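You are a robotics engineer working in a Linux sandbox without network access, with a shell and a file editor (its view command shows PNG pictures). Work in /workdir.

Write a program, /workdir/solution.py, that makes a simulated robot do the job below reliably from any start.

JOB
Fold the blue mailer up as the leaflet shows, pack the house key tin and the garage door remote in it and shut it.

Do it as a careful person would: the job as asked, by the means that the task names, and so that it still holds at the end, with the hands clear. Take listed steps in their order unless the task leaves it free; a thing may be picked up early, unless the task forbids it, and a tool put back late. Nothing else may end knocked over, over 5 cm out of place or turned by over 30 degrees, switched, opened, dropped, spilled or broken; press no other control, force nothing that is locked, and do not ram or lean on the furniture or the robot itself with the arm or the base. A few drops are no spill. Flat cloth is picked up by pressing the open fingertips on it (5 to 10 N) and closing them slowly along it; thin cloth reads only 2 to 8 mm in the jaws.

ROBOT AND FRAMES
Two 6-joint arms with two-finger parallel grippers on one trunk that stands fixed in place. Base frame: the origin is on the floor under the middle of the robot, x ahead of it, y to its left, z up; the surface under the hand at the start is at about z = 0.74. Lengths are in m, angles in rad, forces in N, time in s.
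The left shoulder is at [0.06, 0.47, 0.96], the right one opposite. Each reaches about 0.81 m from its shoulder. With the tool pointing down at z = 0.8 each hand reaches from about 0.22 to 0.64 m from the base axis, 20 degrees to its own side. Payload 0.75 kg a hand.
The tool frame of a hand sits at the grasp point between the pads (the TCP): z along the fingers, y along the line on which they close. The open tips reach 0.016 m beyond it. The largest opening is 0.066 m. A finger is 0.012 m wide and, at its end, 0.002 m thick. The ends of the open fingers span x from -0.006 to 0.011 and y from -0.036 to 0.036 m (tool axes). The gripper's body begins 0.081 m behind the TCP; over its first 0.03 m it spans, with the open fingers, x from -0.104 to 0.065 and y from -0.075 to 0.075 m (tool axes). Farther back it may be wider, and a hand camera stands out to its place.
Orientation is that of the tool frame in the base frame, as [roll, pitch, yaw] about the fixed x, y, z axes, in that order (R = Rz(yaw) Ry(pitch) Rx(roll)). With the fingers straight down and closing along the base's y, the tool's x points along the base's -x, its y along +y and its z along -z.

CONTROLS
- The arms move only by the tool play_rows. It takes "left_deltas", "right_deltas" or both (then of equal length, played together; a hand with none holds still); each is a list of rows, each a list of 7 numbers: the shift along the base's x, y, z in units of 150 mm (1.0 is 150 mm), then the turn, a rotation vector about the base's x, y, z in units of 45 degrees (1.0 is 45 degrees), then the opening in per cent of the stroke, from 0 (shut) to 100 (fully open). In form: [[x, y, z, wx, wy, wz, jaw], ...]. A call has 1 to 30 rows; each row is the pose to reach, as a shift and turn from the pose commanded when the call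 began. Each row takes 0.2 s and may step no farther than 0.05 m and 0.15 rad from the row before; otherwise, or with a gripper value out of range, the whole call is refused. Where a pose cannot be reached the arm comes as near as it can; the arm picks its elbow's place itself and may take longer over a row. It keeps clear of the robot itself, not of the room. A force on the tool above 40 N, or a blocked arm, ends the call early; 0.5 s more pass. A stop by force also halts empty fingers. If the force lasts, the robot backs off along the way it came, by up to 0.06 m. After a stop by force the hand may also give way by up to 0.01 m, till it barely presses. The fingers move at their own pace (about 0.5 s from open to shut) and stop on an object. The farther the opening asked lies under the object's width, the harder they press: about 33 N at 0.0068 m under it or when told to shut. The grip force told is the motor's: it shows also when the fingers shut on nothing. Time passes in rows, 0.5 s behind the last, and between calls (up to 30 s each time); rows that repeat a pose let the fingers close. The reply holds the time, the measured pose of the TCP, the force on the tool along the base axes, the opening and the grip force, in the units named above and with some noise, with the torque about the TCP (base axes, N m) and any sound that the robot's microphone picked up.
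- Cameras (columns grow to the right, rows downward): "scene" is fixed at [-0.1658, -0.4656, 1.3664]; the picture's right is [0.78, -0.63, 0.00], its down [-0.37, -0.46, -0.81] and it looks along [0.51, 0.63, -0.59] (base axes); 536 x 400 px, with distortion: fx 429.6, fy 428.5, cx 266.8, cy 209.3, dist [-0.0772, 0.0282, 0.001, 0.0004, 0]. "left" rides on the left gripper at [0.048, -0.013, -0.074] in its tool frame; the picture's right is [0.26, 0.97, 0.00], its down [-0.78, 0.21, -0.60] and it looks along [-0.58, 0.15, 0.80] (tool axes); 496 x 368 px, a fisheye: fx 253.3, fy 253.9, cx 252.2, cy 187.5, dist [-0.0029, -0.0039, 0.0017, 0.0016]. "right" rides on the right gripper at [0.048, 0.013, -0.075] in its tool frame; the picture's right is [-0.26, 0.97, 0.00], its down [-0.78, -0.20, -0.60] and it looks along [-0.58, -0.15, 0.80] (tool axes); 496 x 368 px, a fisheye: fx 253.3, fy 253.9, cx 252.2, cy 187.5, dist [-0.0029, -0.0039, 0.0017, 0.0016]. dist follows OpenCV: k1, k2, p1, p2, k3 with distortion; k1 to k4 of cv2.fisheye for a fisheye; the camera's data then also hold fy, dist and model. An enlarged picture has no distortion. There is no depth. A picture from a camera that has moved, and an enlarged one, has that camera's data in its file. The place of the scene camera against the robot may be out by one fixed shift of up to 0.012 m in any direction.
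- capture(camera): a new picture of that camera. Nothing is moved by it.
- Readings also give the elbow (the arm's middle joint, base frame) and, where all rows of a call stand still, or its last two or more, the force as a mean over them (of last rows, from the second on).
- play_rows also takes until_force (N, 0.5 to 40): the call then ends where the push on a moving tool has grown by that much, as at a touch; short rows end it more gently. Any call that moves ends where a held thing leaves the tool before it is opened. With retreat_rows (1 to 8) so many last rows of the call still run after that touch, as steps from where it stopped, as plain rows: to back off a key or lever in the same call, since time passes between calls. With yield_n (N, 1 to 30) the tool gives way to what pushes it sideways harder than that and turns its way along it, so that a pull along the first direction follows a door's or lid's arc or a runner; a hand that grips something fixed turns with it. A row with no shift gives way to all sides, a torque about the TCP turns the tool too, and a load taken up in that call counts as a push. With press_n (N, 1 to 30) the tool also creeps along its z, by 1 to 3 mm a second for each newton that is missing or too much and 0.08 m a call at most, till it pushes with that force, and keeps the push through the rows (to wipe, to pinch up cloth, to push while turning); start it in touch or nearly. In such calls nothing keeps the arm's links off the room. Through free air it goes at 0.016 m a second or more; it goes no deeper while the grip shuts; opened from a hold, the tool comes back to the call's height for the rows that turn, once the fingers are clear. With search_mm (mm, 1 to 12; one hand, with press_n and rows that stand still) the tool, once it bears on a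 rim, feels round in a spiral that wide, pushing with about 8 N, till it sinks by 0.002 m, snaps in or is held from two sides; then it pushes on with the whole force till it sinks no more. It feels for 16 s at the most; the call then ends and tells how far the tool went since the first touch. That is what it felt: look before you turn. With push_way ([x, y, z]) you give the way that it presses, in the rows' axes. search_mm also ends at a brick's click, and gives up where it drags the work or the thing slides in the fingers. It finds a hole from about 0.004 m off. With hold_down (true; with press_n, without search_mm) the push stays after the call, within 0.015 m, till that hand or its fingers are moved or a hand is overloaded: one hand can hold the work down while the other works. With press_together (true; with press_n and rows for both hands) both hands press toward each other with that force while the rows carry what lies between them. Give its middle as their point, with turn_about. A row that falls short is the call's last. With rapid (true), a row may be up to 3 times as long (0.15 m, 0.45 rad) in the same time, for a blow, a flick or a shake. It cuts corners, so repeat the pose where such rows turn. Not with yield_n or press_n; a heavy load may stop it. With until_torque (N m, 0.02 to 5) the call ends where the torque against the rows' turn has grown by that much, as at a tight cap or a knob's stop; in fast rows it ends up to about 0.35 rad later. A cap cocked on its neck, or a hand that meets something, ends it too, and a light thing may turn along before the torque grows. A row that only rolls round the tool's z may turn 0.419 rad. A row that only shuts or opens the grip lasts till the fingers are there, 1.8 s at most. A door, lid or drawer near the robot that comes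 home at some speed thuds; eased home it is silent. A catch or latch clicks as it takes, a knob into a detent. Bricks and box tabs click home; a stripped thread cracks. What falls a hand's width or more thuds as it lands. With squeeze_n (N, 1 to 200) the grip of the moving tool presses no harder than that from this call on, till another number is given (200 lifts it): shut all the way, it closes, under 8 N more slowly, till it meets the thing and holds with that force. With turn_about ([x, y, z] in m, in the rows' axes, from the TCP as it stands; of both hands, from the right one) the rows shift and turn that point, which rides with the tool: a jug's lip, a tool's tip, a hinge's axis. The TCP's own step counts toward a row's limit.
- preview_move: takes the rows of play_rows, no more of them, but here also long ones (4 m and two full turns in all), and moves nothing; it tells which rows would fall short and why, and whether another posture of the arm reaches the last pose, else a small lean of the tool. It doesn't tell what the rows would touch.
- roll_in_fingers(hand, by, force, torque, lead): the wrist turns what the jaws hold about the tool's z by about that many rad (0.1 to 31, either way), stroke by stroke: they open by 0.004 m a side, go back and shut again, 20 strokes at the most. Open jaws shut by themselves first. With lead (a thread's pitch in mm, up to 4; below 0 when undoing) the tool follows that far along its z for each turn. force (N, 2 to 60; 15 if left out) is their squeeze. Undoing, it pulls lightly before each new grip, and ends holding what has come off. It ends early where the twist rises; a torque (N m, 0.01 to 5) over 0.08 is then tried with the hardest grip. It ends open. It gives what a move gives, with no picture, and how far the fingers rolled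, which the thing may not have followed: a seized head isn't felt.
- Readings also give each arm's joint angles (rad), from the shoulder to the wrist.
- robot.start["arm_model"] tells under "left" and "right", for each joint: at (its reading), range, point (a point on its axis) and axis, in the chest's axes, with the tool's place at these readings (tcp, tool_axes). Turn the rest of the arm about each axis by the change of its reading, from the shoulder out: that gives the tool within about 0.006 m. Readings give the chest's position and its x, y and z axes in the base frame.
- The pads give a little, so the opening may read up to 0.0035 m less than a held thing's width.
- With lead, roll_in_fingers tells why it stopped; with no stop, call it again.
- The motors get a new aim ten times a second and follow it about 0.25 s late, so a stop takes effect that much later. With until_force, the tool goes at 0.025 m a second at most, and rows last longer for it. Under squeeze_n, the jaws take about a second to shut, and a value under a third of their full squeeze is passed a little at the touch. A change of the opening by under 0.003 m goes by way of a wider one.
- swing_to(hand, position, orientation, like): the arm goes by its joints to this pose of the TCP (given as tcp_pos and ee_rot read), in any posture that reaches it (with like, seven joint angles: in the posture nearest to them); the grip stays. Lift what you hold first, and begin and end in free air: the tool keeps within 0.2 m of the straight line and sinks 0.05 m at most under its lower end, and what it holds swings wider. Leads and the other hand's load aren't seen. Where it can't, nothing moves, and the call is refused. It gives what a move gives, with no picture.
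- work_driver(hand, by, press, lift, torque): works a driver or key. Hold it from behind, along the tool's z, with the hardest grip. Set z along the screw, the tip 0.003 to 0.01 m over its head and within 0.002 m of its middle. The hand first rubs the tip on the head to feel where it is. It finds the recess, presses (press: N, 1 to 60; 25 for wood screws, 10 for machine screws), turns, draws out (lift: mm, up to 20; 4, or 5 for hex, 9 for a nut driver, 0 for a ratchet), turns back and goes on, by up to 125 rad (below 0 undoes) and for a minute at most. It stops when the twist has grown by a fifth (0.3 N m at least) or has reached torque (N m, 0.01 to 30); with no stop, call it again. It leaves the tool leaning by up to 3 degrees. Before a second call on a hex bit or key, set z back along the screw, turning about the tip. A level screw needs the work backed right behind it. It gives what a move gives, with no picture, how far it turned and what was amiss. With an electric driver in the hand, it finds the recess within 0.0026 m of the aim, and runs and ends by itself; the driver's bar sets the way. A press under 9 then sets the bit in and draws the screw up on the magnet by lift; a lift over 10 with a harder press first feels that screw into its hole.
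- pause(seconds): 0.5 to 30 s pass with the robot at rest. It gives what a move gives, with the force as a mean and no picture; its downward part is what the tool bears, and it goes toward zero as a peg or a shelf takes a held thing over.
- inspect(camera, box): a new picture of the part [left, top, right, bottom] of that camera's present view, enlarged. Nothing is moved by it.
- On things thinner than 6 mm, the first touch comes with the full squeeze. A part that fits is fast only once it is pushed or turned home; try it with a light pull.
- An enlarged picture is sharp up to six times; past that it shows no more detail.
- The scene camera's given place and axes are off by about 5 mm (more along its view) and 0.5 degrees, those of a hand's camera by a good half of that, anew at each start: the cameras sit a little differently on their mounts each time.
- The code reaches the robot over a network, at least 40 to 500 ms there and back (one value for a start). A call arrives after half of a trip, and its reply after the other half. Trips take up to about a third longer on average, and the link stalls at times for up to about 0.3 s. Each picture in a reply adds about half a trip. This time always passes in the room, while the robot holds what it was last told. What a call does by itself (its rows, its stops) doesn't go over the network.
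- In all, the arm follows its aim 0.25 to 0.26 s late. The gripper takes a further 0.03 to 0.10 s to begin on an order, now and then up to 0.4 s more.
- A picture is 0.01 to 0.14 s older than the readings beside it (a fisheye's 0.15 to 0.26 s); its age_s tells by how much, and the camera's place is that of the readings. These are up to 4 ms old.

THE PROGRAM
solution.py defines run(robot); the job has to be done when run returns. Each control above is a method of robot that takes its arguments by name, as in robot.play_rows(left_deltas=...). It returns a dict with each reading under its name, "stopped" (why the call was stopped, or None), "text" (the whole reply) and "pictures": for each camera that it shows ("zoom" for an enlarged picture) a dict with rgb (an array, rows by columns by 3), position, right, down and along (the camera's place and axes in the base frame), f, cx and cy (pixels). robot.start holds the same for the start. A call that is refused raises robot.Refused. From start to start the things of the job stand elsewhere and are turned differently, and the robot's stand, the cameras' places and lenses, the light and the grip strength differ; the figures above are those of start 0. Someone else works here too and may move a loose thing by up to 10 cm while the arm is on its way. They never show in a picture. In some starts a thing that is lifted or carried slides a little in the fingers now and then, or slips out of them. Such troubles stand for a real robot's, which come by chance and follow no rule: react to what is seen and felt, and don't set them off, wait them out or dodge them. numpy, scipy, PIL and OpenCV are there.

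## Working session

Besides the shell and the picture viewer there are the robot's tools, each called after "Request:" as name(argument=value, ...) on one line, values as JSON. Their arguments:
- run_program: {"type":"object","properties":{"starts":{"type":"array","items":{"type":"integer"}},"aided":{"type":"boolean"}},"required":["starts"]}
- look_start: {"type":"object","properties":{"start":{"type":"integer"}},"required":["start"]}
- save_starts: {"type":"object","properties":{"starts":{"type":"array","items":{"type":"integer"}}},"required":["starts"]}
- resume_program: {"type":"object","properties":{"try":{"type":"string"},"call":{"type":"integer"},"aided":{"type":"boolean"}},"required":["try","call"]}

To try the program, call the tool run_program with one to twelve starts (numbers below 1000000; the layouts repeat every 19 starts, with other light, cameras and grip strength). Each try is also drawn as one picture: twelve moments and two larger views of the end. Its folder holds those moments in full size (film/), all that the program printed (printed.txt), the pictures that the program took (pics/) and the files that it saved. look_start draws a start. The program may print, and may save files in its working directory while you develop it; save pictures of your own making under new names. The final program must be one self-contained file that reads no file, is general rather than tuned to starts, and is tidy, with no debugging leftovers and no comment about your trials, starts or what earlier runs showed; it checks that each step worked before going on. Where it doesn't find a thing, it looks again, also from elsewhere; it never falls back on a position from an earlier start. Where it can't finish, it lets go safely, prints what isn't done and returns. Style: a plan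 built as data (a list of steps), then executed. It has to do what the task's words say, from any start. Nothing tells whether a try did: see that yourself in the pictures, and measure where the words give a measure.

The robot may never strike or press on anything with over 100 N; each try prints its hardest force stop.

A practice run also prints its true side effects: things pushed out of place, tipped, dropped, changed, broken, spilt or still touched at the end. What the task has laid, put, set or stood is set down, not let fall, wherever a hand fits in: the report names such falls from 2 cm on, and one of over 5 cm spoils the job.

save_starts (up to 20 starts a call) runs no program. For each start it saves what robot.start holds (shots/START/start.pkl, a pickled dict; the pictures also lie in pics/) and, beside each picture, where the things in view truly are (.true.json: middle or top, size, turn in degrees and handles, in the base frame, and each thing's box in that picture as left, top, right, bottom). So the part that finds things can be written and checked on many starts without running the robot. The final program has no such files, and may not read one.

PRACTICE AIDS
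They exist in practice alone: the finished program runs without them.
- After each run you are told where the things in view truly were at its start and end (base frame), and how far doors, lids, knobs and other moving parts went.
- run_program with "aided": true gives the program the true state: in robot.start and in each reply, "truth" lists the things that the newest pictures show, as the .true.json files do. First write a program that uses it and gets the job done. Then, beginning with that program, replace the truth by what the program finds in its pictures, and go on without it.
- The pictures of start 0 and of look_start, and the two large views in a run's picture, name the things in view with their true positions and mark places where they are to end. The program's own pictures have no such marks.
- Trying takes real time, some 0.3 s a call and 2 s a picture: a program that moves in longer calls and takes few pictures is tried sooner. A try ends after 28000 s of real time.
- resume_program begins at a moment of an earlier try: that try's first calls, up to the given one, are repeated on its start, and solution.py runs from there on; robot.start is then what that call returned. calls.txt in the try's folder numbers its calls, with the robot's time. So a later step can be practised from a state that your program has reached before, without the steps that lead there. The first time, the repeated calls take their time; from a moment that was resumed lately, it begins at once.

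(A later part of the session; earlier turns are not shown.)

```bash
cd /workdir; cat src/c_look.py
```

```text
# ---------------------------------------------------------------- pictures

class View:
    """A picture of a hand's camera with the joint readings at which it was taken."""

    def __init__(self, arm, picture):
        p, R = camera_pose(picture)
        R = R @ arm.seat[1].T
        self.arm, self.q, self.lens = arm, arm.inverse(p - R @ arm.seat[0], R, arm.q), picture
        self.rgb = cv2.GaussianBlur(picture["rgb"].astype("f4"), (0, 0), 0.7)
        red, blue = self.rgb[..., 0], self.rgb[..., 2]
        self.tint = blue - red - 0.1 * (blue + red)
        self.blue = self.tint > 6
        wood = (red - blue > 12 + 0.12 * (red + blue)) & (red > 0.38 * np.percentile(red, 95))
        self.clear = wood | (self.rgb.min(2) > 105) & (self.tint < 0)
        self.votes = cv2.resize(self.blue * np.float32(1) - self.clear, None, fx=0.5, fy=0.5,
                                interpolation=cv2.INTER_AREA)

    def camera(self):
        arm = self.arm
        p, R = arm.forward(self.q + arm.bias)
        return p + R @ (arm.seat[0] + arm.mount[:3]), R @ rodrigues(arm.mount[3:]) @ arm.seat[1]

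    def project(self, points):
        p, R = self.camera()
        d, lens = (points - p) @ R, self.lens
        r = np.maximum(np.hypot(d[..., 0], d[..., 1]), 1e-6)
        angle = np.minimum(np.arctan2(r, d[..., 2]), 1.7)
        scale = angle * np.polyval([*lens["dist"][::-1], 1], np.minimum(angle, 1.3) ** 2) / r
        return d[..., :2] * scale[..., None] * (lens["f"], lens["fy"]) + (lens["cx"], lens["cy"])

    def sample(self, image, pixels, outside=0):
        return map_coordinates(image.astype("f4"), [pixels[..., 1], pixels[..., 0]], order=1, cval=outside)

    def flatten(self, image, xs, ys, origin, axes=np.eye(3)):
        """The image as it lies on the xy plane of the given axes; rows go with x."""
        pixels = self.project(origin + xs[:, None, None] * axes[:, 0] + ys[:, None] * axes[:, 1]).astype("f4")
        return cv2.remap(image.astype("f4"), pixels[..., 0], pixels[..., 1], cv2.INTER_LINEAR)


def rim_samples(step=5.0):
    """Points round each panel on the flat blank: panel, place, outward direction, and whether it is mid-edge."""
    rows = []
    for index, (_, _, _, outline) in enumerate(PANELS.values()):
        corners = np.array(outline, float)
        turn = np.sign(cv2.contourArea(corners.astype("f4"), True))
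        for a, b in zip(corners, np.roll(corners, -1, 0)):
            length = np.linalg.norm(b - a)
            n, out = int(np.ceil(length / step)), turn * vec(b[1] - a[1], a[0] - b[0]) / length
            rows += [(index, *(a + (b - a) * k / n), 0, *out, 0, k > 0) for k in range(n)]
    rows = np.array(rows)
    return rows[:, 0].astype(int), rows[:, 1:4], rows[:, 4:7], rows[:, 7] > 0


RIM_PANEL, RIM, RIM_OUT, RIM_MID = rim_samples()
RIM_STARTS = np.flatnonzero(np.diff(RIM_PANEL)) + 1


def rim_points(state):
    """The rim points of both faces in the world, with outward directions. state: x, y, yaw, tilts and folds."""
    poses = panel_poses(state)
    base = rz(state["yaw"]) @ tilt_of(state)
    R = np.array([base @ poses[name][0] for name in PANELS])[RIM_PANEL]
    t = np.array([base @ poses[name][1] for name in PANELS])[RIM_PANEL] + (state["x"], state["y"], state.get("z", 0))
    under = np.einsum("nij,nj->ni", R, RIM) + t
    return np.array([under, under + R[:, :, 2] * CARD]), np.einsum("nij,nj->ni", R, RIM_OUT)


def silhouette(view, pixels, scale):
    mask = np.zeros([int(n * scale) for n in view.blue.shape], "u1")
    for face in pixels:
        for outline in np.split(((face + 0.5) * scale * 16 - 8).round().astype("i4"), RIM_STARTS):
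            cv2.fillPoly(mask, [outline], 1, shift=4)
    return mask


def find_edges(view, state, reach):
    """For rim points that should stand against the background: which, the edge found near them and its normal."""
    points, out = rim_points(state)
    pixels = view.project(points)
    along = view.project(points + np.cross(out, points[1] - points[0]) / CARD) - pixels
    normal = along[..., ::-1] * (1, -1) / np.maximum(np.linalg.norm(along, axis=-1, keepdims=True), 1e-6)
    mask = silhouette(view, pixels, 2)
    covered = lambda by: view.sample(mask, (pixels + normal * by) * 2 + 0.5, 1) > 0.3
    flip = covered(1.2) | covered(3)
    free = (~flip | ~(covered(-1.2) | covered(-3))) & RIM_MID
    normal[flip] *= -1
    apart = ((pixels - pixels[::-1]) * normal).sum(-1)
    which = np.nonzero(free & (apart >= 0))
    pixels, normal = pixels[which], normal[which]
    steps = np.arange(-reach - 3, reach + 3.1, 0.5)
    line = pixels[:, None] + steps[:, None] * normal[:, None]
    tint = view.sample(view.tint, line)
    inside, outside = view.sample(view.blue, line)[:, :-12], view.sample(view.clear, line)[:, 12:]
    drop = tint[:, 4:-8] - tint[:, 8:-4]
    score = np.where((inside > 0.9) & (outside > 0.9), drop * np.exp(-(steps[6:-6] / reach) ** 2), 0)
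    best = np.arange(len(score)), score.argmax(1)
    above_middle = (tint[:, 6:-6] - (tint[:, :-12] + tint[:, 12:]) / 2)[best]
    offset = steps[6:-6][best[1]] + np.clip(above_middle / np.maximum(drop[best] / 2, 1), -1, 1)
    found = score[best] > 0
    return tuple(w[found] for w in which), (pixels + offset[:, None] * normal)[found], normal[found]


def edge_errors(views, state, edges):
    points = rim_points(state)[0]
    return [((view.project(points[which]) - target) * normal).sum(1)
            for view, (which, target, normal) in zip(views, edges)]


def fit_edges(views, values, spread, apply, reaches):
    """Moves `values` (known to within `spread`) till the outline of apply(values) lies on the edges in the views."""
    x = np.zeros(len(values))
    for reach in reaches:
        edges = [find_edges(view, apply(values + x * spread), reach) for view in views]
        errors = lambda x: np.concatenate(edge_errors(views, apply(values + x * spread), edges))
        r, noise = errors(x), max(0.7, reach / 5)
        J = np.array([errors(x + step) - r for step in np.eye(len(x)) * 0.01]).T * 100
        change = np.zeros(len(x))
        for _ in range(4):
            weight = 0.15 / (noise ** 2 + (r + J @ change) ** 2)
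            firmness = J.T @ (J * weight[:, None]) + np.eye(len(x))
            change = -np.linalg.solve(firmness, J.T @ (weight * r) + x)
        x += change
    state = apply(values + x * spread)
    return state, edge_errors(views, state, edges)


def find_blank(views):
    """The rough place of the flat blank, by trying its shape at every turn on a plan view."""
    xs, ys, half = np.arange(0, 800, 5), np.arange(-450, 650, 5), 52
    votes = sum(view.flatten(view.blue * 1.0 - view.clear, xs, ys, UP * CARD) for view in views)
    best = (-np.inf,)
    for yaw in range(-180, 180, 4):
        shape = np.zeros((2 * half + 1, 2 * half + 1), "f4")
        for outline in np.split(rim_points(dict(x=0, y=0, yaw=yaw))[0][0], RIM_STARTS):
            cv2.fillPoly(shape, [(outline[:, 1::-1] / 5 + half).round().astype("i4")], 1)
        match = cv2.matchTemplate(cv2.copyMakeBorder(votes, *[half] * 4, cv2.BORDER_CONSTANT), shape, cv2.TM_CCORR)
        i, j = np.unravel_index(match.argmax(), match.shape)
        best = max(best, (match[i, j] / shape.sum(), xs[i], ys[j], yaw))
    return dict(x=best[1], y=best[2], yaw=best[3])


def calibrate(arms, views):
    """Fits the encoders' errors, the cameras' seats and the place of the flat blank to the views."""
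    def apply(values):
        for k, arm in enumerate(arms):
            arm.bias, arm.mount = values[3 + 12 * k:9 + 12 * k], values[9 + 12 * k:15 + 12 * k]
        return dict(zip(("x", "y", "yaw"), values))

    values = np.zeros(3 + 12 * len(arms))
    apply(values)
    values[:3] = list(find_blank(views).values())
    per_arm = np.r_[np.radians([1.5, 1.5, 1.5, 2.5, 2.5, 2.5]), [4] * 3, [0.006] * 3]
    spread = np.r_[25, 25, 8, np.tile(per_arm, len(arms))]
    return fit_edges(views, values, spread, apply, (45, 40, 30, 22, 15, 10, 6, 4, 3, 3))


def descend(cost, size, steps):
    """A pattern search from zero, one value at a time."""
    x = np.zeros(size)
    best = cost(x)
    for step in steps:
        for _ in range(8):
            before = best
            for move in np.r_[np.eye(size), -np.eye(size)] * step:
                if (tried := cost(x + move)) < best:
                    x, best = x + move, tried
            if best == before:
                break
    return x, best


def joined(patches, region):
    """The patches that reach into the region."""
    labels = cv2.connectedComponents(patches.astype("u1"))[1]
    return np.isin(labels, np.unique(labels[patches & region]))


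def misfit(views, state):
    """The share of the mailer's area in the views that the model gets wrong."""
    wrong = right = 0
    for view in views:
        mask = silhouette(view, view.project(rim_points(state)[0]), 1) > 0
        wrong += (mask & joined(view.clear, ~mask)).sum() + (~mask & joined(view.blue, mask)).sum()
        right += (mask & view.blue).sum()
    return (wrong + 1) / (wrong + right + 1)


def fit_mailer(views, expected, spreads):
    """The mailer's state in the views. spreads: how far each value may be off the expected one."""
    loose = [key for key in spreads if spreads[key] >= 5]
    moved = lambda x: {**expected, **{k: expected.get(k, 0) + spreads[k] * v for k, v in zip(loose, x)}}

    def cost(x):
        points = rim_points(moved(x))[0]
        return 12 * np.log1p(x ** 2).sum() - sum(view.votes[silhouette(view, view.project(points), 0.5) > 0].sum()
                                                 for view in views)

    rough = moved(descend(cost, len(loose), (1.5, 0.7, 0.3, 0.12))[0])
    return fit_edges(views, vec(*[rough.get(key, 0) for key in spreads]), vec(*spreads.values()),
                     lambda values: {**expected, **dict(zip(spreads, values))}, (14, 9, 5, 3))[0]


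def ear_angle(view, state, name):
    """The angle at which an upright ear stands out darkest against what lies round its free edges."""
    _, point, az, _ = PANELS[name]
    whole = RIM_PANEL == list(PANELS).index(name)
    free = whole & ((RIM - vec(*point, 0)) @ heading(az) > 10)
    shade = np.log(view.rgb.max(2) + 10)
    grown = lambda mask, by: (cv2.dilate if by > 0 else cv2.erode)(mask, np.ones((3, 3), "u1"), iterations=abs(by))

    def covered(points):
        hull = cv2.convexHull(view.project(points).reshape(-1, 2).astype("f4"))
        return cv2.fillPoly(np.zeros(shade.shape, "u1"), [(hull * 16).round().astype("i4")], 1, shift=4)

    def contrast(angle):
        points = rim_points({**state, name: angle})[0]
        ear, near = covered(points[:, whole]), grown(covered(points[:, free]), 3) > 0
        outside, inside = (grown(ear, 3) > grown(ear, 1)) & near, (ear > grown(ear, -3)) & near
        return np.percentile(shade[outside], 35) - np.percentile(shade[inside], 65) if inside.any() else -1

    return max(range(-60, 130, 4), key=contrast)


def front_edge_shows(view, frame):
    """Whether the brown cut edge on top of the front wall is to be seen."""
    pixels = view.project(frame.world([(-46.5, v, 59.5) for v in range(-62, -12, 2)]))
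    return (view.sample(cv2.erode(view.tint, np.ones((7, 7), "u1")), pixels, 1) < 0).mean() > 0.5


# ---------------------------------------------------------------- the things to pack

TIN, REMOTE = "house key tin", "garage door remote"
SIZES = {TIN: (82.0, 50.0), REMOTE: (72.0, 44.0)}
THICK = 16.0


def draw_top(name, pitch):
    """The shades of a thing's matt top at `pitch` mm a pixel, with the places of its rows (lengthwise) and columns."""
    length, width = SIZES[name]
    top = np.full((int(length * 4), int(width * 4)), 1 if name == TIN else 0.3, "f4")
    at = lambda along, across: (int((across + width / 2) * 4), int((along + length / 2) * 4))
    patch = lambda a, b, shade: cv2.rectangle(top, at(*a), at(*b), shade, -1)
    if name == TIN:
        patch((-28.5, -13.5), (28.5, -7), 0.62)
        cv2.circle(top, at(-12.5, 7), 26, 0.25, 10)
        for a, b in (((-6, 5.2), (21, 8.8)), ((11, 0), (13.5, 6)), ((16, 1.5), (19, 6))):
            patch(a, b, 0.25)
    else:
        patch((-28.5, -15), (1.5, 15), 0.8)
        patch((6, -2), (29, 2), 0.6)
    rim = 15 if name == TIN else 6
    xs, ys = (np.arange(-(n := (size - rim) // (2 * pitch)), n + 1) * pitch for size in (length, width))
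    top = cv2.GaussianBlur(top, (0, 0), 2 * pitch + 1)
    return map_coordinates(top, np.meshgrid((xs + length / 2) * 4, (ys + width / 2) * 4, indexing="ij")), xs, ys


def fit_thing(view, name, middle, axes, shifts, turns):
    """Moves a thing's top along and about its own axes, by about the given spreads, till it matches the picture."""
    top, xs, ys = draw_top(name, 1)
    grey, spreads = np.log(view.rgb[..., :2].mean(2) + 10), np.r_[shifts, np.radians(turns)]
    pose = lambda x: (middle + axes @ (x * spreads)[:3], axes @ rodrigues((x * spreads)[3:]))

    def pattern(image, blur):
        values = (cv2.GaussianBlur(image, (0, 0), blur) - cv2.GaussianBlur(image, (0, 0), 2.5 * blur)).ravel()
        return values / (np.linalg.norm(values) + 1e-6)

    x = np.zeros(6)
    for blur in np.repeat((3, 2, 1.4), 5):
        errors = lambda x: pattern(view.flatten(grey, xs, ys, *pose(x)), blur) - pattern(np.log(top), blur)
        r = errors(x)
        J = np.array([errors(x + step) - r for step in np.eye(6) * 0.1]).T * 10
        x -= np.linalg.solve(J.T @ J + 0.005 * np.eye(6), J.T @ r + 0.005 * x)
    return 1 - (errors(x) ** 2).sum() / 2, *pose(x)


def find_thing(view, name, middle, reach, axes=np.eye(3)):
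    """The best match (score, middle, axes) for a thing's top in the xy plane of `axes`, within `reach` of `middle`."""
    top, grid = draw_top(name, 2)[0], np.arange(-reach - 46, reach + 47, 2.0)
    flat = view.flatten(cv2.GaussianBlur(view.rgb[..., :2].mean(2), (0, 0), 0.7), grid, grid, middle, axes)
    centre, matches = (len(grid) - 1) / 2, []
    for yaw in range(0, 360, 6):
        turned = cv2.warpAffine(flat, cv2.getRotationMatrix2D((centre, centre), -yaw, 1), flat.shape)
        match = cv2.matchTemplate(turned, top, cv2.TM_CCOEFF_NORMED)
        match[cv2.matchTemplate(turned, top, cv2.TM_CCOEFF) < 25 * top.var() * top.size] = 0
        place = np.unravel_index(match.argmax(), match.shape)
        offset = (place + (np.array(top.shape) - 1) / 2 - centre) * 2
        matches.append((match[place], middle + axes @ rz(yaw) @ vec(*offset, 0), axes @ rz(yaw)))
    matches.sort(key=lambda match: -match[0])
    return max((fit_thing(view, name, p, R, (4, 4, 1), (0, 0, 5)) for _, p, R in matches[:4]), key=lambda m: m[0])
```

```bash
cd /workdir; sed -n 1,340p src/d_job.py
```

```text
# ---------------------------------------------------------------- the job

# Views for calibrating: x, distance to the hand's own side, z, camera side, lean azimuth, lean.
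SURVEY = [(450, 90, 130, 15, 15, 60), (460, 80, 100, 60, -45, 30), (400, 180, 120, 75, -150, 40),
          (370, 20, 140, -165, -120, 60), (330, 50, 150, -60, -90, 60), (400, 130, 120, -135, -135, 50),
          (310, 20, 140, 180, 30, 30)]
# Where the mailer lies for each part of the work, so that both arms reach it well.
FLAT_PLACE, BACK_PLACE = Frame(392, -5, 0), Frame(348, -10, 38)
SIDE_PLACE = {"left": Frame(375, 10, -10), "right": Frame(375, 25, 5)}
LID_PLACE = Frame(375, 10, -9)
FLIP_POSE = vec(0, 200, 190), tool(180, (-90, 50))   # where the left wrist can turn over
WING_SKEW = {"left": 8, "right": 40}   # how far from square to the lid's side edge each hand comes
WING_GAP = 11.5
FETCHER = {TIN: "left", REMOTE: "right"}
TRIES = 3


def require(condition, complaint):
    if not condition:
        raise Trouble(complaint)


class Eyes(Hands):
    """Keeps track of the mailer (`state`: its place and the angle of each crease) and finds the things."""

    def __init__(self, robot):
        super().__init__(robot)
        self.state = dict.fromkeys(list(PANELS)[1:], 0.0)
        self.seen = {}
        self.holder = None   # the hand that pinches the front wall
        self.load = None     # the thing in a hand, with the place and the way that it lay
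        self.lid_held = False

    def believe(self, state):
        self.state.update(state)
        self.frame = Frame(self.state["x"], self.state["y"], self.state["yaw"])

    def picture(self, hand):
        self.seen[hand] = View(self.arms[hand], self.robot.capture(camera=hand)["pictures"][hand])
        return self.seen[hand]

    def aside(self, *hands):
        self.swing({hand: [(vec(350, 280 * SIDE[hand], 200), tool(180, (-45 * SIDE[hand], 10)), WIDE)]
                    for hand in hands}, WORLD)

    def outlook(self, hand, target):
        az = -65 * SIDE[hand]
        p = self.frame.world(target) - heading(az) * 120 + UP * 140
        return np.clip(p, (270, -300, 0), (470, 400, 260)), tool(az + 180, (az, 20)), WIDE

    def look(self, movers=(), target=(0, 0, 30), folds=None, cameras=HANDS, tilted=False, instead=None):
        """Measures the mailer. The `movers` first go to see it well.

        folds: {crease: (angle expected, spread)}; instead: the same for the case that the last step has failed."""
        def fit(case):
            expected = {**self.state, **{name: angle for name, (angle, _) in case.items()}, "z": 0, "roll": 0, "pitch": 0}
            spreads = {"x": 20, "y": 20, "yaw": 8, **{name: 3 for name in PANELS if abs(expected.get(name, 0)) > 4},
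                       **{name: spread for name, (_, spread) in case.items()},
                       **({"z": 8, "roll": 5, "pitch": 5} if tilted else {})}
            state = fit_mailer(views, expected, spreads)
            return misfit(views, state), state

        for _ in range(3):
            if movers:
                self.swing({hand: [self.outlook(hand, target)] for hand in movers}, WORLD)
            self.pause(0.5)
            views, before = [self.picture(hand) for hand in cameras], self.frame
            wrong, state = fit(folds or {})
            if instead and (other := fit(instead))[0] < 0.65 * wrong - 0.003:
                wrong, state = other
            self.believe(state)
            if wrong < 0.2 and (not movers or self.frame.near(before, 50, 25)):
                return
        raise Trouble("the mailer does not look as it should")

    def look_round(self, **what):
        """A look with every hand that is free."""
        self.look([hand for hand in HANDS if hand != self.holder], **what)

    def survey(self):
        views = [View(arm, self.robot.start["pictures"][hand]) for hand, arm in self.arms.items()]
        for _ in range(3):
            self.aside(*HANDS)
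            for hand, s in SIDE.items():
                for x, y, z, face, az, lean in SURVEY:
                    self.swing({hand: [(vec(x, 40 + s * y, z), tool(s * face, (s * az, lean)), WIDE)]}, WORLD, wait=4)
                    views.append(self.picture(hand))
                self.aside(hand)
            place, errors = calibrate(list(self.arms.values()), views)
            if sum(len(e) > 30 and np.median(abs(e)) < 0.8 for e in errors) >= len(views) - 2:
                return self.believe(place)
            views = []
        raise Trouble("the views of the blank do not agree")

    def see_thing(self, hand, name, middle, reach):
        """The middle and long axis (azimuth) of the thing's top, if this hand's camera sees it there."""
        score, p, R = find_thing(self.picture(hand), name, middle, reach)
        if score > 0.78:
            return p, np.degrees(np.arctan2(R[1, 0], R[0, 0]))

    def search(self, name):
        hand = FETCHER[name]
        s = SIDE[hand]
        for x, y in ((360, 330), (300, 230), (440, 230), (440, 430), (280, 430), (360, 90)):
            p = vec(x, s * y if s > 0 else -0.8 * y, 230)
            self.swing({hand: [(p, tool(s * 165, (-s * 15, 0)), WIDE)]}, WORLD, wait=4)
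            if found := self.see_thing(hand, name, vec(p[0] + 50, p[1], THICK), 190):
                return found
        raise Trouble("the %s is not to be seen" % name)


class Walls(Eyes):
    """Turns the blank into a tray."""

    def rise(self, hands, height):
        self.go({hand: [(self.planned(hand) + UP * height,)] for hand in hands}, step=15, free=True)

    def touch_down(self, spots, force, **options):
        self.go({hand: [(p + UP * 22,)] for hand, p in spots.items()}, free=True)
        self.go({hand: [(p + UP * 2,)] for hand, p in spots.items()}, step=10)
        self.press(spots, force, **options)

    def drag(self, goal):
        """Slides the flat blank with shut fingers pressed on its side walls."""
        for _ in range(4):
            self.look_round(target=(20, 0, 0))
            if self.frame.near(goal, 22, 6) and abs(self.frame.origin[0] - goal.origin[0]) < 11:
                return
            spots = {}
            for hand, s in SIDE.items():
                reach = lambda p: np.linalg.norm((self.frame.world(p) - self.arms[hand].points[0])[:2])
                spot = min((vec(u, s * v, CARD) for u in (-30, 0, 30) for v in (90, 115, 150, 185)),
                           key=lambda p: max(reach(p), 540) + max(310 - self.frame.world(p)[0], 0)
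                           + np.hypot(p[0], s * p[1] - 115) / 10)
                if reach(spot) < 600:
                    spots[hand] = spot
            require(spots, "the blank is out of reach")
            if len(spots) == 1:
                self.aside(OTHER[min(spots)])
            self.swing({hand: [(p + UP * 90, tool(180), 0)] for hand, p in spots.items()})
            self.touch_down(spots, 8)
            ways = {hand: [self.frame.carried(self.pose(hand), goal, k) for k in (0.25, 0.5, 0.75, 1)] for hand in spots}
            for part in (slice(None), slice(3, None)):
                self.go({hand: way[part] for hand, way in ways.items()}, step=8, turn=3, wait=2, free=True,
                        press_n=8, push_way=DOWN)
            self.rise(spots, 60)
            self.believe(dict(x=goal.origin[0], y=goal.origin[1], yaw=goal.yaw))
        raise Trouble("the blank does not slide to its place")

    def arch(self):
        """Squeezes the front ears toward each other till one buckles down and props up the front edge."""
        way = {hand: heading(-123 * s) for hand, s in SIDE.items()}
        axes = {hand: tool(147 * s, (-130 * s, 14)) for hand, s in SIDE.items()}
        pad = lambda hand, v, z: between(vec(-84, SIDE[hand] * (v + 3.2), z), axes[hand], way[hand], WIDE)
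        self.swing({hand: [(pad(hand, 132, 60), axes[hand], WIDE)] for hand in HANDS})
        self.go({hand: [(pad(hand, 132, z),) for z in (10, 5, 1)] for hand in HANDS}, step=15)
        self.press(HANDS, 6)
        low = {hand: (self.at(hand) - pad(hand, 122, 0))[2] for hand in HANDS}
        for squeeze in (10, 14, 18, 21, 24, 27):
            self.go({hand: [(pad(hand, 122 - squeeze, low[hand]),)] for hand in HANDS}, step=2, wait=1,
                    press_n=6, push_way=DOWN)
            if sum((pad(hand, 122, 0) - self.at(hand))[1] * s for hand, s in SIDE.items()) > 38:
                break
        self.go({hand: [(self.planned(hand) + vec(0, s * (squeeze + 12), z),) for z in (2, 50)]
                 for hand, s in SIDE.items()}, step=8, free=True)

    def front_gaps(self):
        """How high the front edge stands off the table on each side."""
        self.look_round(target=(-50, 0, 0), tilted=True, folds={
            name: (self.state[name], 25) for name in ("left front ear", "right front ear")})
        return {hand: self.state["z"] + (tilt_of(self.state) @ on_panel("front", -104, 45 * s, self.state))[2]
                for hand, s in SIDE.items()}

    def fold_front(self):
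        if self.state["front"] > 60:
            return
        if not any(self.state[hand + " front ear"] < -20 for hand in HANDS):
            self.drag(FLAT_PLACE)
            self.arch()
        gaps = self.front_gaps()
        hand = max(gaps, key=gaps.get)
        require(gaps[hand] > 10 and self.state[hand + " front ear"] < -20, "the front edge has not come up")
        s, other, forward = SIDE[hand], OTHER[hand], heading(0)
        axes = lambda lean, aside=0: tool(90 * s, (0, lean), (90 * s, aside))
        under = lambda u, z, lean: (between(vec(u, 45 * s, z), axes(lean), forward, WIDE), axes(lean), WIDE)

        def stroke(angle):
            R = axes(np.interp(angle, (15, 50, 138), (32, 18, 12)), np.interp(angle, (40, 138), (0, -15)))
            jaw = np.interp(angle, (15, 50, 100), (66, 40, 28))
            tip = hooked("front", 58, angle, 45 * s, R, 11) + forward * np.interp(angle, (30, 50, 90), (6, 6, 0))
            return between(tip, R, forward, jaw), R, jaw

        holding, spot = tool(90 * s, (115 * s, 36)), vec(22, -5 * s, 8)
        self.swing({other: [(vec(50, -90 * s, 100), holding, 0)]})
        self.swing({hand: [under(-108, 70, 22)]})
        self.move(hand, under(-112, 20, 23), step=10, free=True)
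        self.move(hand, under(-111, 4, 24), under(-101, 3, 28), under(-90, 3, 33), step=6)
        self.swing({other: [(spot + UP * 50, holding, 0)]})
        self.touch_down({other: spot}, 13, hold_down=True)
        self.believe(dict(zip("xy", self.frame.world((np.clip(self.at(other)[0] - spot[0], 0, 7), 0, 0)))))
        self.move(hand, under(-93, 3, 33), step=3)
        self.take_up_play(hand, UP * 10, 6)
        self.move(hand, *map(stroke, (20, 30, 45, 60, 75, 90, 105, 120, 138)), step=8)
        self.move(hand, (None,), wait=22, press_n=14, free=True)
        self.move(hand, *[stroke(angle)[:1] for angle in (120, 100, 80, 65)], step=12, free=True)
        self.take_up_play(other, UP * 10, 4)
        self.move(other, (self.planned(other) + UP * 22,), step=8)
        self.move(other, (vec(70, -70 * s, 110),), free=True)
        self.rise([hand], 60)
        ears = lambda *angle: {side + " front ear": angle for side in HANDS}
        self.look_round(target=(-30, 0, 20), folds={"front": (79, 4), **ears(-28, 4)},
                        instead={"front": (5, 15), **ears(0, 12)})
        require(self.state["front"] > 60, "the front wall has not stayed up")

    def pinch(self, hand, what):
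        self.jaws(hand, 0, wait=3)
        require(0.8 < self.arms[hand].gap < 4.5, "the %s is not between the fingers" % what)

    def let_go(self):
        if hand := self.holder:
            self.holder = None
            self.jaws(hand, 30)
            self.move(hand, backed(self.pose(hand), 60), free=True)

    def hold(self, hand, goal, along=48, lean=24):
        """Takes the mailer by its front wall, holds that upright and brings it to `goal`."""
        s = SIDE[hand]
        grip = edge_grip(-80, along * s, -lean * s, s)
        if self.holder != hand or self.arms[hand].gap < 0.8:
            self.let_go()
            self.look_round(folds={"front": (self.state["front"], 4)})
            self.swing({hand: [(*backed(folded("front", grip, self.state), 45), 30)]})
            self.look(cameras=[OTHER[hand], hand])
            self.move(hand, folded("front", grip, self.state), step=8)
            self.holder = hand
            self.pinch(hand, "front wall")
        elif self.frame.near(goal, 20, 8):
            return
        for _ in range(3):
            self.aside(OTHER[hand])
            upright = swung(self.pose(hand), vec(-46.5, 0, CARD / 2), (0, 1, 0), 90 - self.front_tilt(hand))
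            p, R = upright[0] * (1, 1, 0) + UP * min(upright[0][2], 36), upright[1]
            self.move(hand, *[self.frame.carried((p + UP * 2, R), goal, k) for k in (0, 0.5, 1)], step=10, turn=4)
            self.believe(dict(x=goal.origin[0], y=goal.origin[1], yaw=goal.yaw, front=90))
            self.move(hand, (p, R), free=True)
            self.move(hand, (p - UP, R))
            self.look_round()
            require(self.arms[hand].gap > 0.8 and abs(self.at(hand)[0] + 46.5) < 9, "the front wall has slipped away")
            if self.frame.near(goal, 15, 6):
                return
        raise Trouble("the mailer does not follow the hand")

    def front_tilt(self, hand):
        """The angle of the front wall, from the fingers that pinch it."""
        normal = self.pose(hand)[1][:, 1] * SIDE[hand]
        return np.degrees(np.arctan2(normal[0], normal[2]))

    def fold_back(self):
        """The left hand pinches a corner of the lid and pushes it in, so that the back wall folds far over and sets."""
        if self.state["back"] > 78:
            return
        self.hold("right", BACK_PLACE, 45, 15)
        level = swung(self.pose("right"), vec(-46.5, 0, CARD / 2), (0, 1, 0), 5)
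        front = lambda roll: rolled(level, roll, 121)
        corner = lambda back, slope, roll=0: rolled(
            folded("lid", edge_grip(176, 50, -135, -1), {"back": back, "lid": slope - back}), roll, 121)
        first = self.state["back"], self.state["back"] + self.state["lid"]
        tilt = 22 if corner(*first)[0][2] < 55 else 0
        self.move("right", *map(front, (0, tilt / 2, tilt)), step=8, turn=3)
        p, R = corner(*first, tilt)
        self.swing({"left": [(p - R[:, 2] * 60 + UP * 40, R, 50)]})
        self.move("left", backed((p, R), 50), free=True)
        self.move("left", (p,), step=8)
        self.pinch("left", "lid")
        self.together([{"right": front(roll * tilt), "left": corner(back, slope, roll * tilt)} for back, slope, roll in (
            (15, 25, 0.8), (30, 42, 0.4), (45, 50, 0.1), (60, 52, 0), (75, 52, 0), (90, 52, 0), (105, 52, 0),
            (120, 50, 0), (135, 49, 0), (150, 48, 0)) if back > first[0] + 8], step=8, turn=4)
        p, R = corner(150, 48)
        for _ in range(2):
            p = p + (corner(150, 48)[0] - self.at("left") + (self.at("right") - level[0]) * (1, 0, 0)) * (1, 0, 1)
            self.move("left", (p, R), step=8)
        self.pause(28)
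        self.move("left", corner(135, 42), corner(120, 35), corner(103, 27), step=8, turn=4)
        self.jaws("left", 30)
        self.move("left", backed(corner(103, 27), 50), free=True)
        self.look_round(target=(50, 0, 40), folds={"back": (88, 15), "lid": (-58, 15), "left back ear": (-30, 4),
                                                   "right back ear": (-30, 4)})
        require(self.state["back"] > 78, "the back wall has not stayed up")

    def fold_ear(self, hand, wall):
        """One finger sweeps the ear in. At the back the other goes behind the wall, and the two clamp the ear flat."""
        s, back, name = SIDE[hand], wall == "back", "%s %s ear" % (hand, wall)
        w, first, least = (1, -30, 86) if back else (-1, -45, 58)
        self.hold(OTHER[hand], SIDE_PLACE[hand])

        def sweep(angle, off=4, behind=None):
            az = -90 + np.interp(angle, (0, 100, 150), (-15, 0, 0) if back else (15, 0, -7))
            v = 113 - back * np.interp(angle, (100, 150), (0, 7))
            p = on_panel(name, 59 * w, v * s, {**self.state, name: angle}, -off)
            high = back * np.interp(angle, (40, 120), (0, 10))
            R, behind = tool((az + 180) * s, (az * s, 50 + high)), behind or np.interp(angle, (105, 125), (12, 5))
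            jaw = back * np.interp(angle, (20, 80), (0, 48 + behind - p[0]))
            return between(vec(p[0], p[1], 14 + high), R, heading(0), jaw), R, jaw

        p, R, _ = sweep(first, 22)
        self.swing({hand: [(p - R[:, 2] * 60 + UP * 10, R, 0)]})
        self.move(hand, backed((p, R), 25), free=True)
        self.move(hand, (p,), step=10)
        self.state[wall] = min(self.state[wall], 92)
        self.move(hand, *map(sweep, np.linspace(first + 10, 60 if back else 152, 10)), step=8)
        if back:
            self.steer(hand, self.holder, map(sweep, (75, 90, 105, 120, 135, 150)), step=6)
            self.jaws(hand, 0, wait=16)
        clamped = not back or 1.2 < self.arms[hand].gap < 8
        way = [sweep(angle, 4, -5) for angle in ((140, 120, 100) if back else (130, 110, 90, 70))]
        self.move(hand, *way, (way[-1][0] + vec(0, 40 * s, 25),), step=10, free=True)
        self.look_round(target=(0, 50 * s, 25), folds={name: (least + 14, 4), wall: (self.state[wall], 6)})
        self.state[name] = ear_angle(self.seen[hand], self.state, name)
        require(clamped and self.state[name] > least, "the %s has not stayed in" % name)

    def side_stroke(self, hand, outer, total, lean, jaw, lap, off):
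        """One finger lies `lap` from the inner wall's end; `total` is the sum of the side's three creases."""
        s, R = SIDE[hand], tool(180, (-90 * SIDE[hand], lean))
        creases = {hand + " outer": outer, hand + " top": (total - outer) / 2, hand + " inner": (total - outer) / 2}
        return between(on_panel(hand + " inner", 17, s * (204 - lap), creases, -off), R, vec(0, s, 0), jaw), R, jaw

    def lift_side(self, hand):
        """The holder rolls the mailer; the hand reaches under the raised side and carries it up and over."""
        s, other = SIDE[hand], OTHER[hand]
        rim = 84 if self.state[other + " outer"] > 45 else 121
        level, roll = self.pose(other), s * 24 * 288 / (204 + rim)
        axes = lambda lean: tool(180, (-90 * s, lean))
        self.swing({hand: [(vec(-75, 165 * s, 110), axes(60), 0)]})
        self.move(other, rolled(level, roll / 2, rim), rolled(level, roll, rim), step=8, turn=3)
        self.move(hand, (vec(-75, 160 * s, 62), axes(66)), free=True)
        self.move(hand, (vec(17, 158 * s, 62),), step=12)
        self.together([{other: rolled(level, roll / 2, rim), hand: (vec(17, 154 * s, 68),)},
                       {other: level, hand: self.side_stroke(hand, 46, 50, 66, 0, 26, 3)}], step=6, turn=3)
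```

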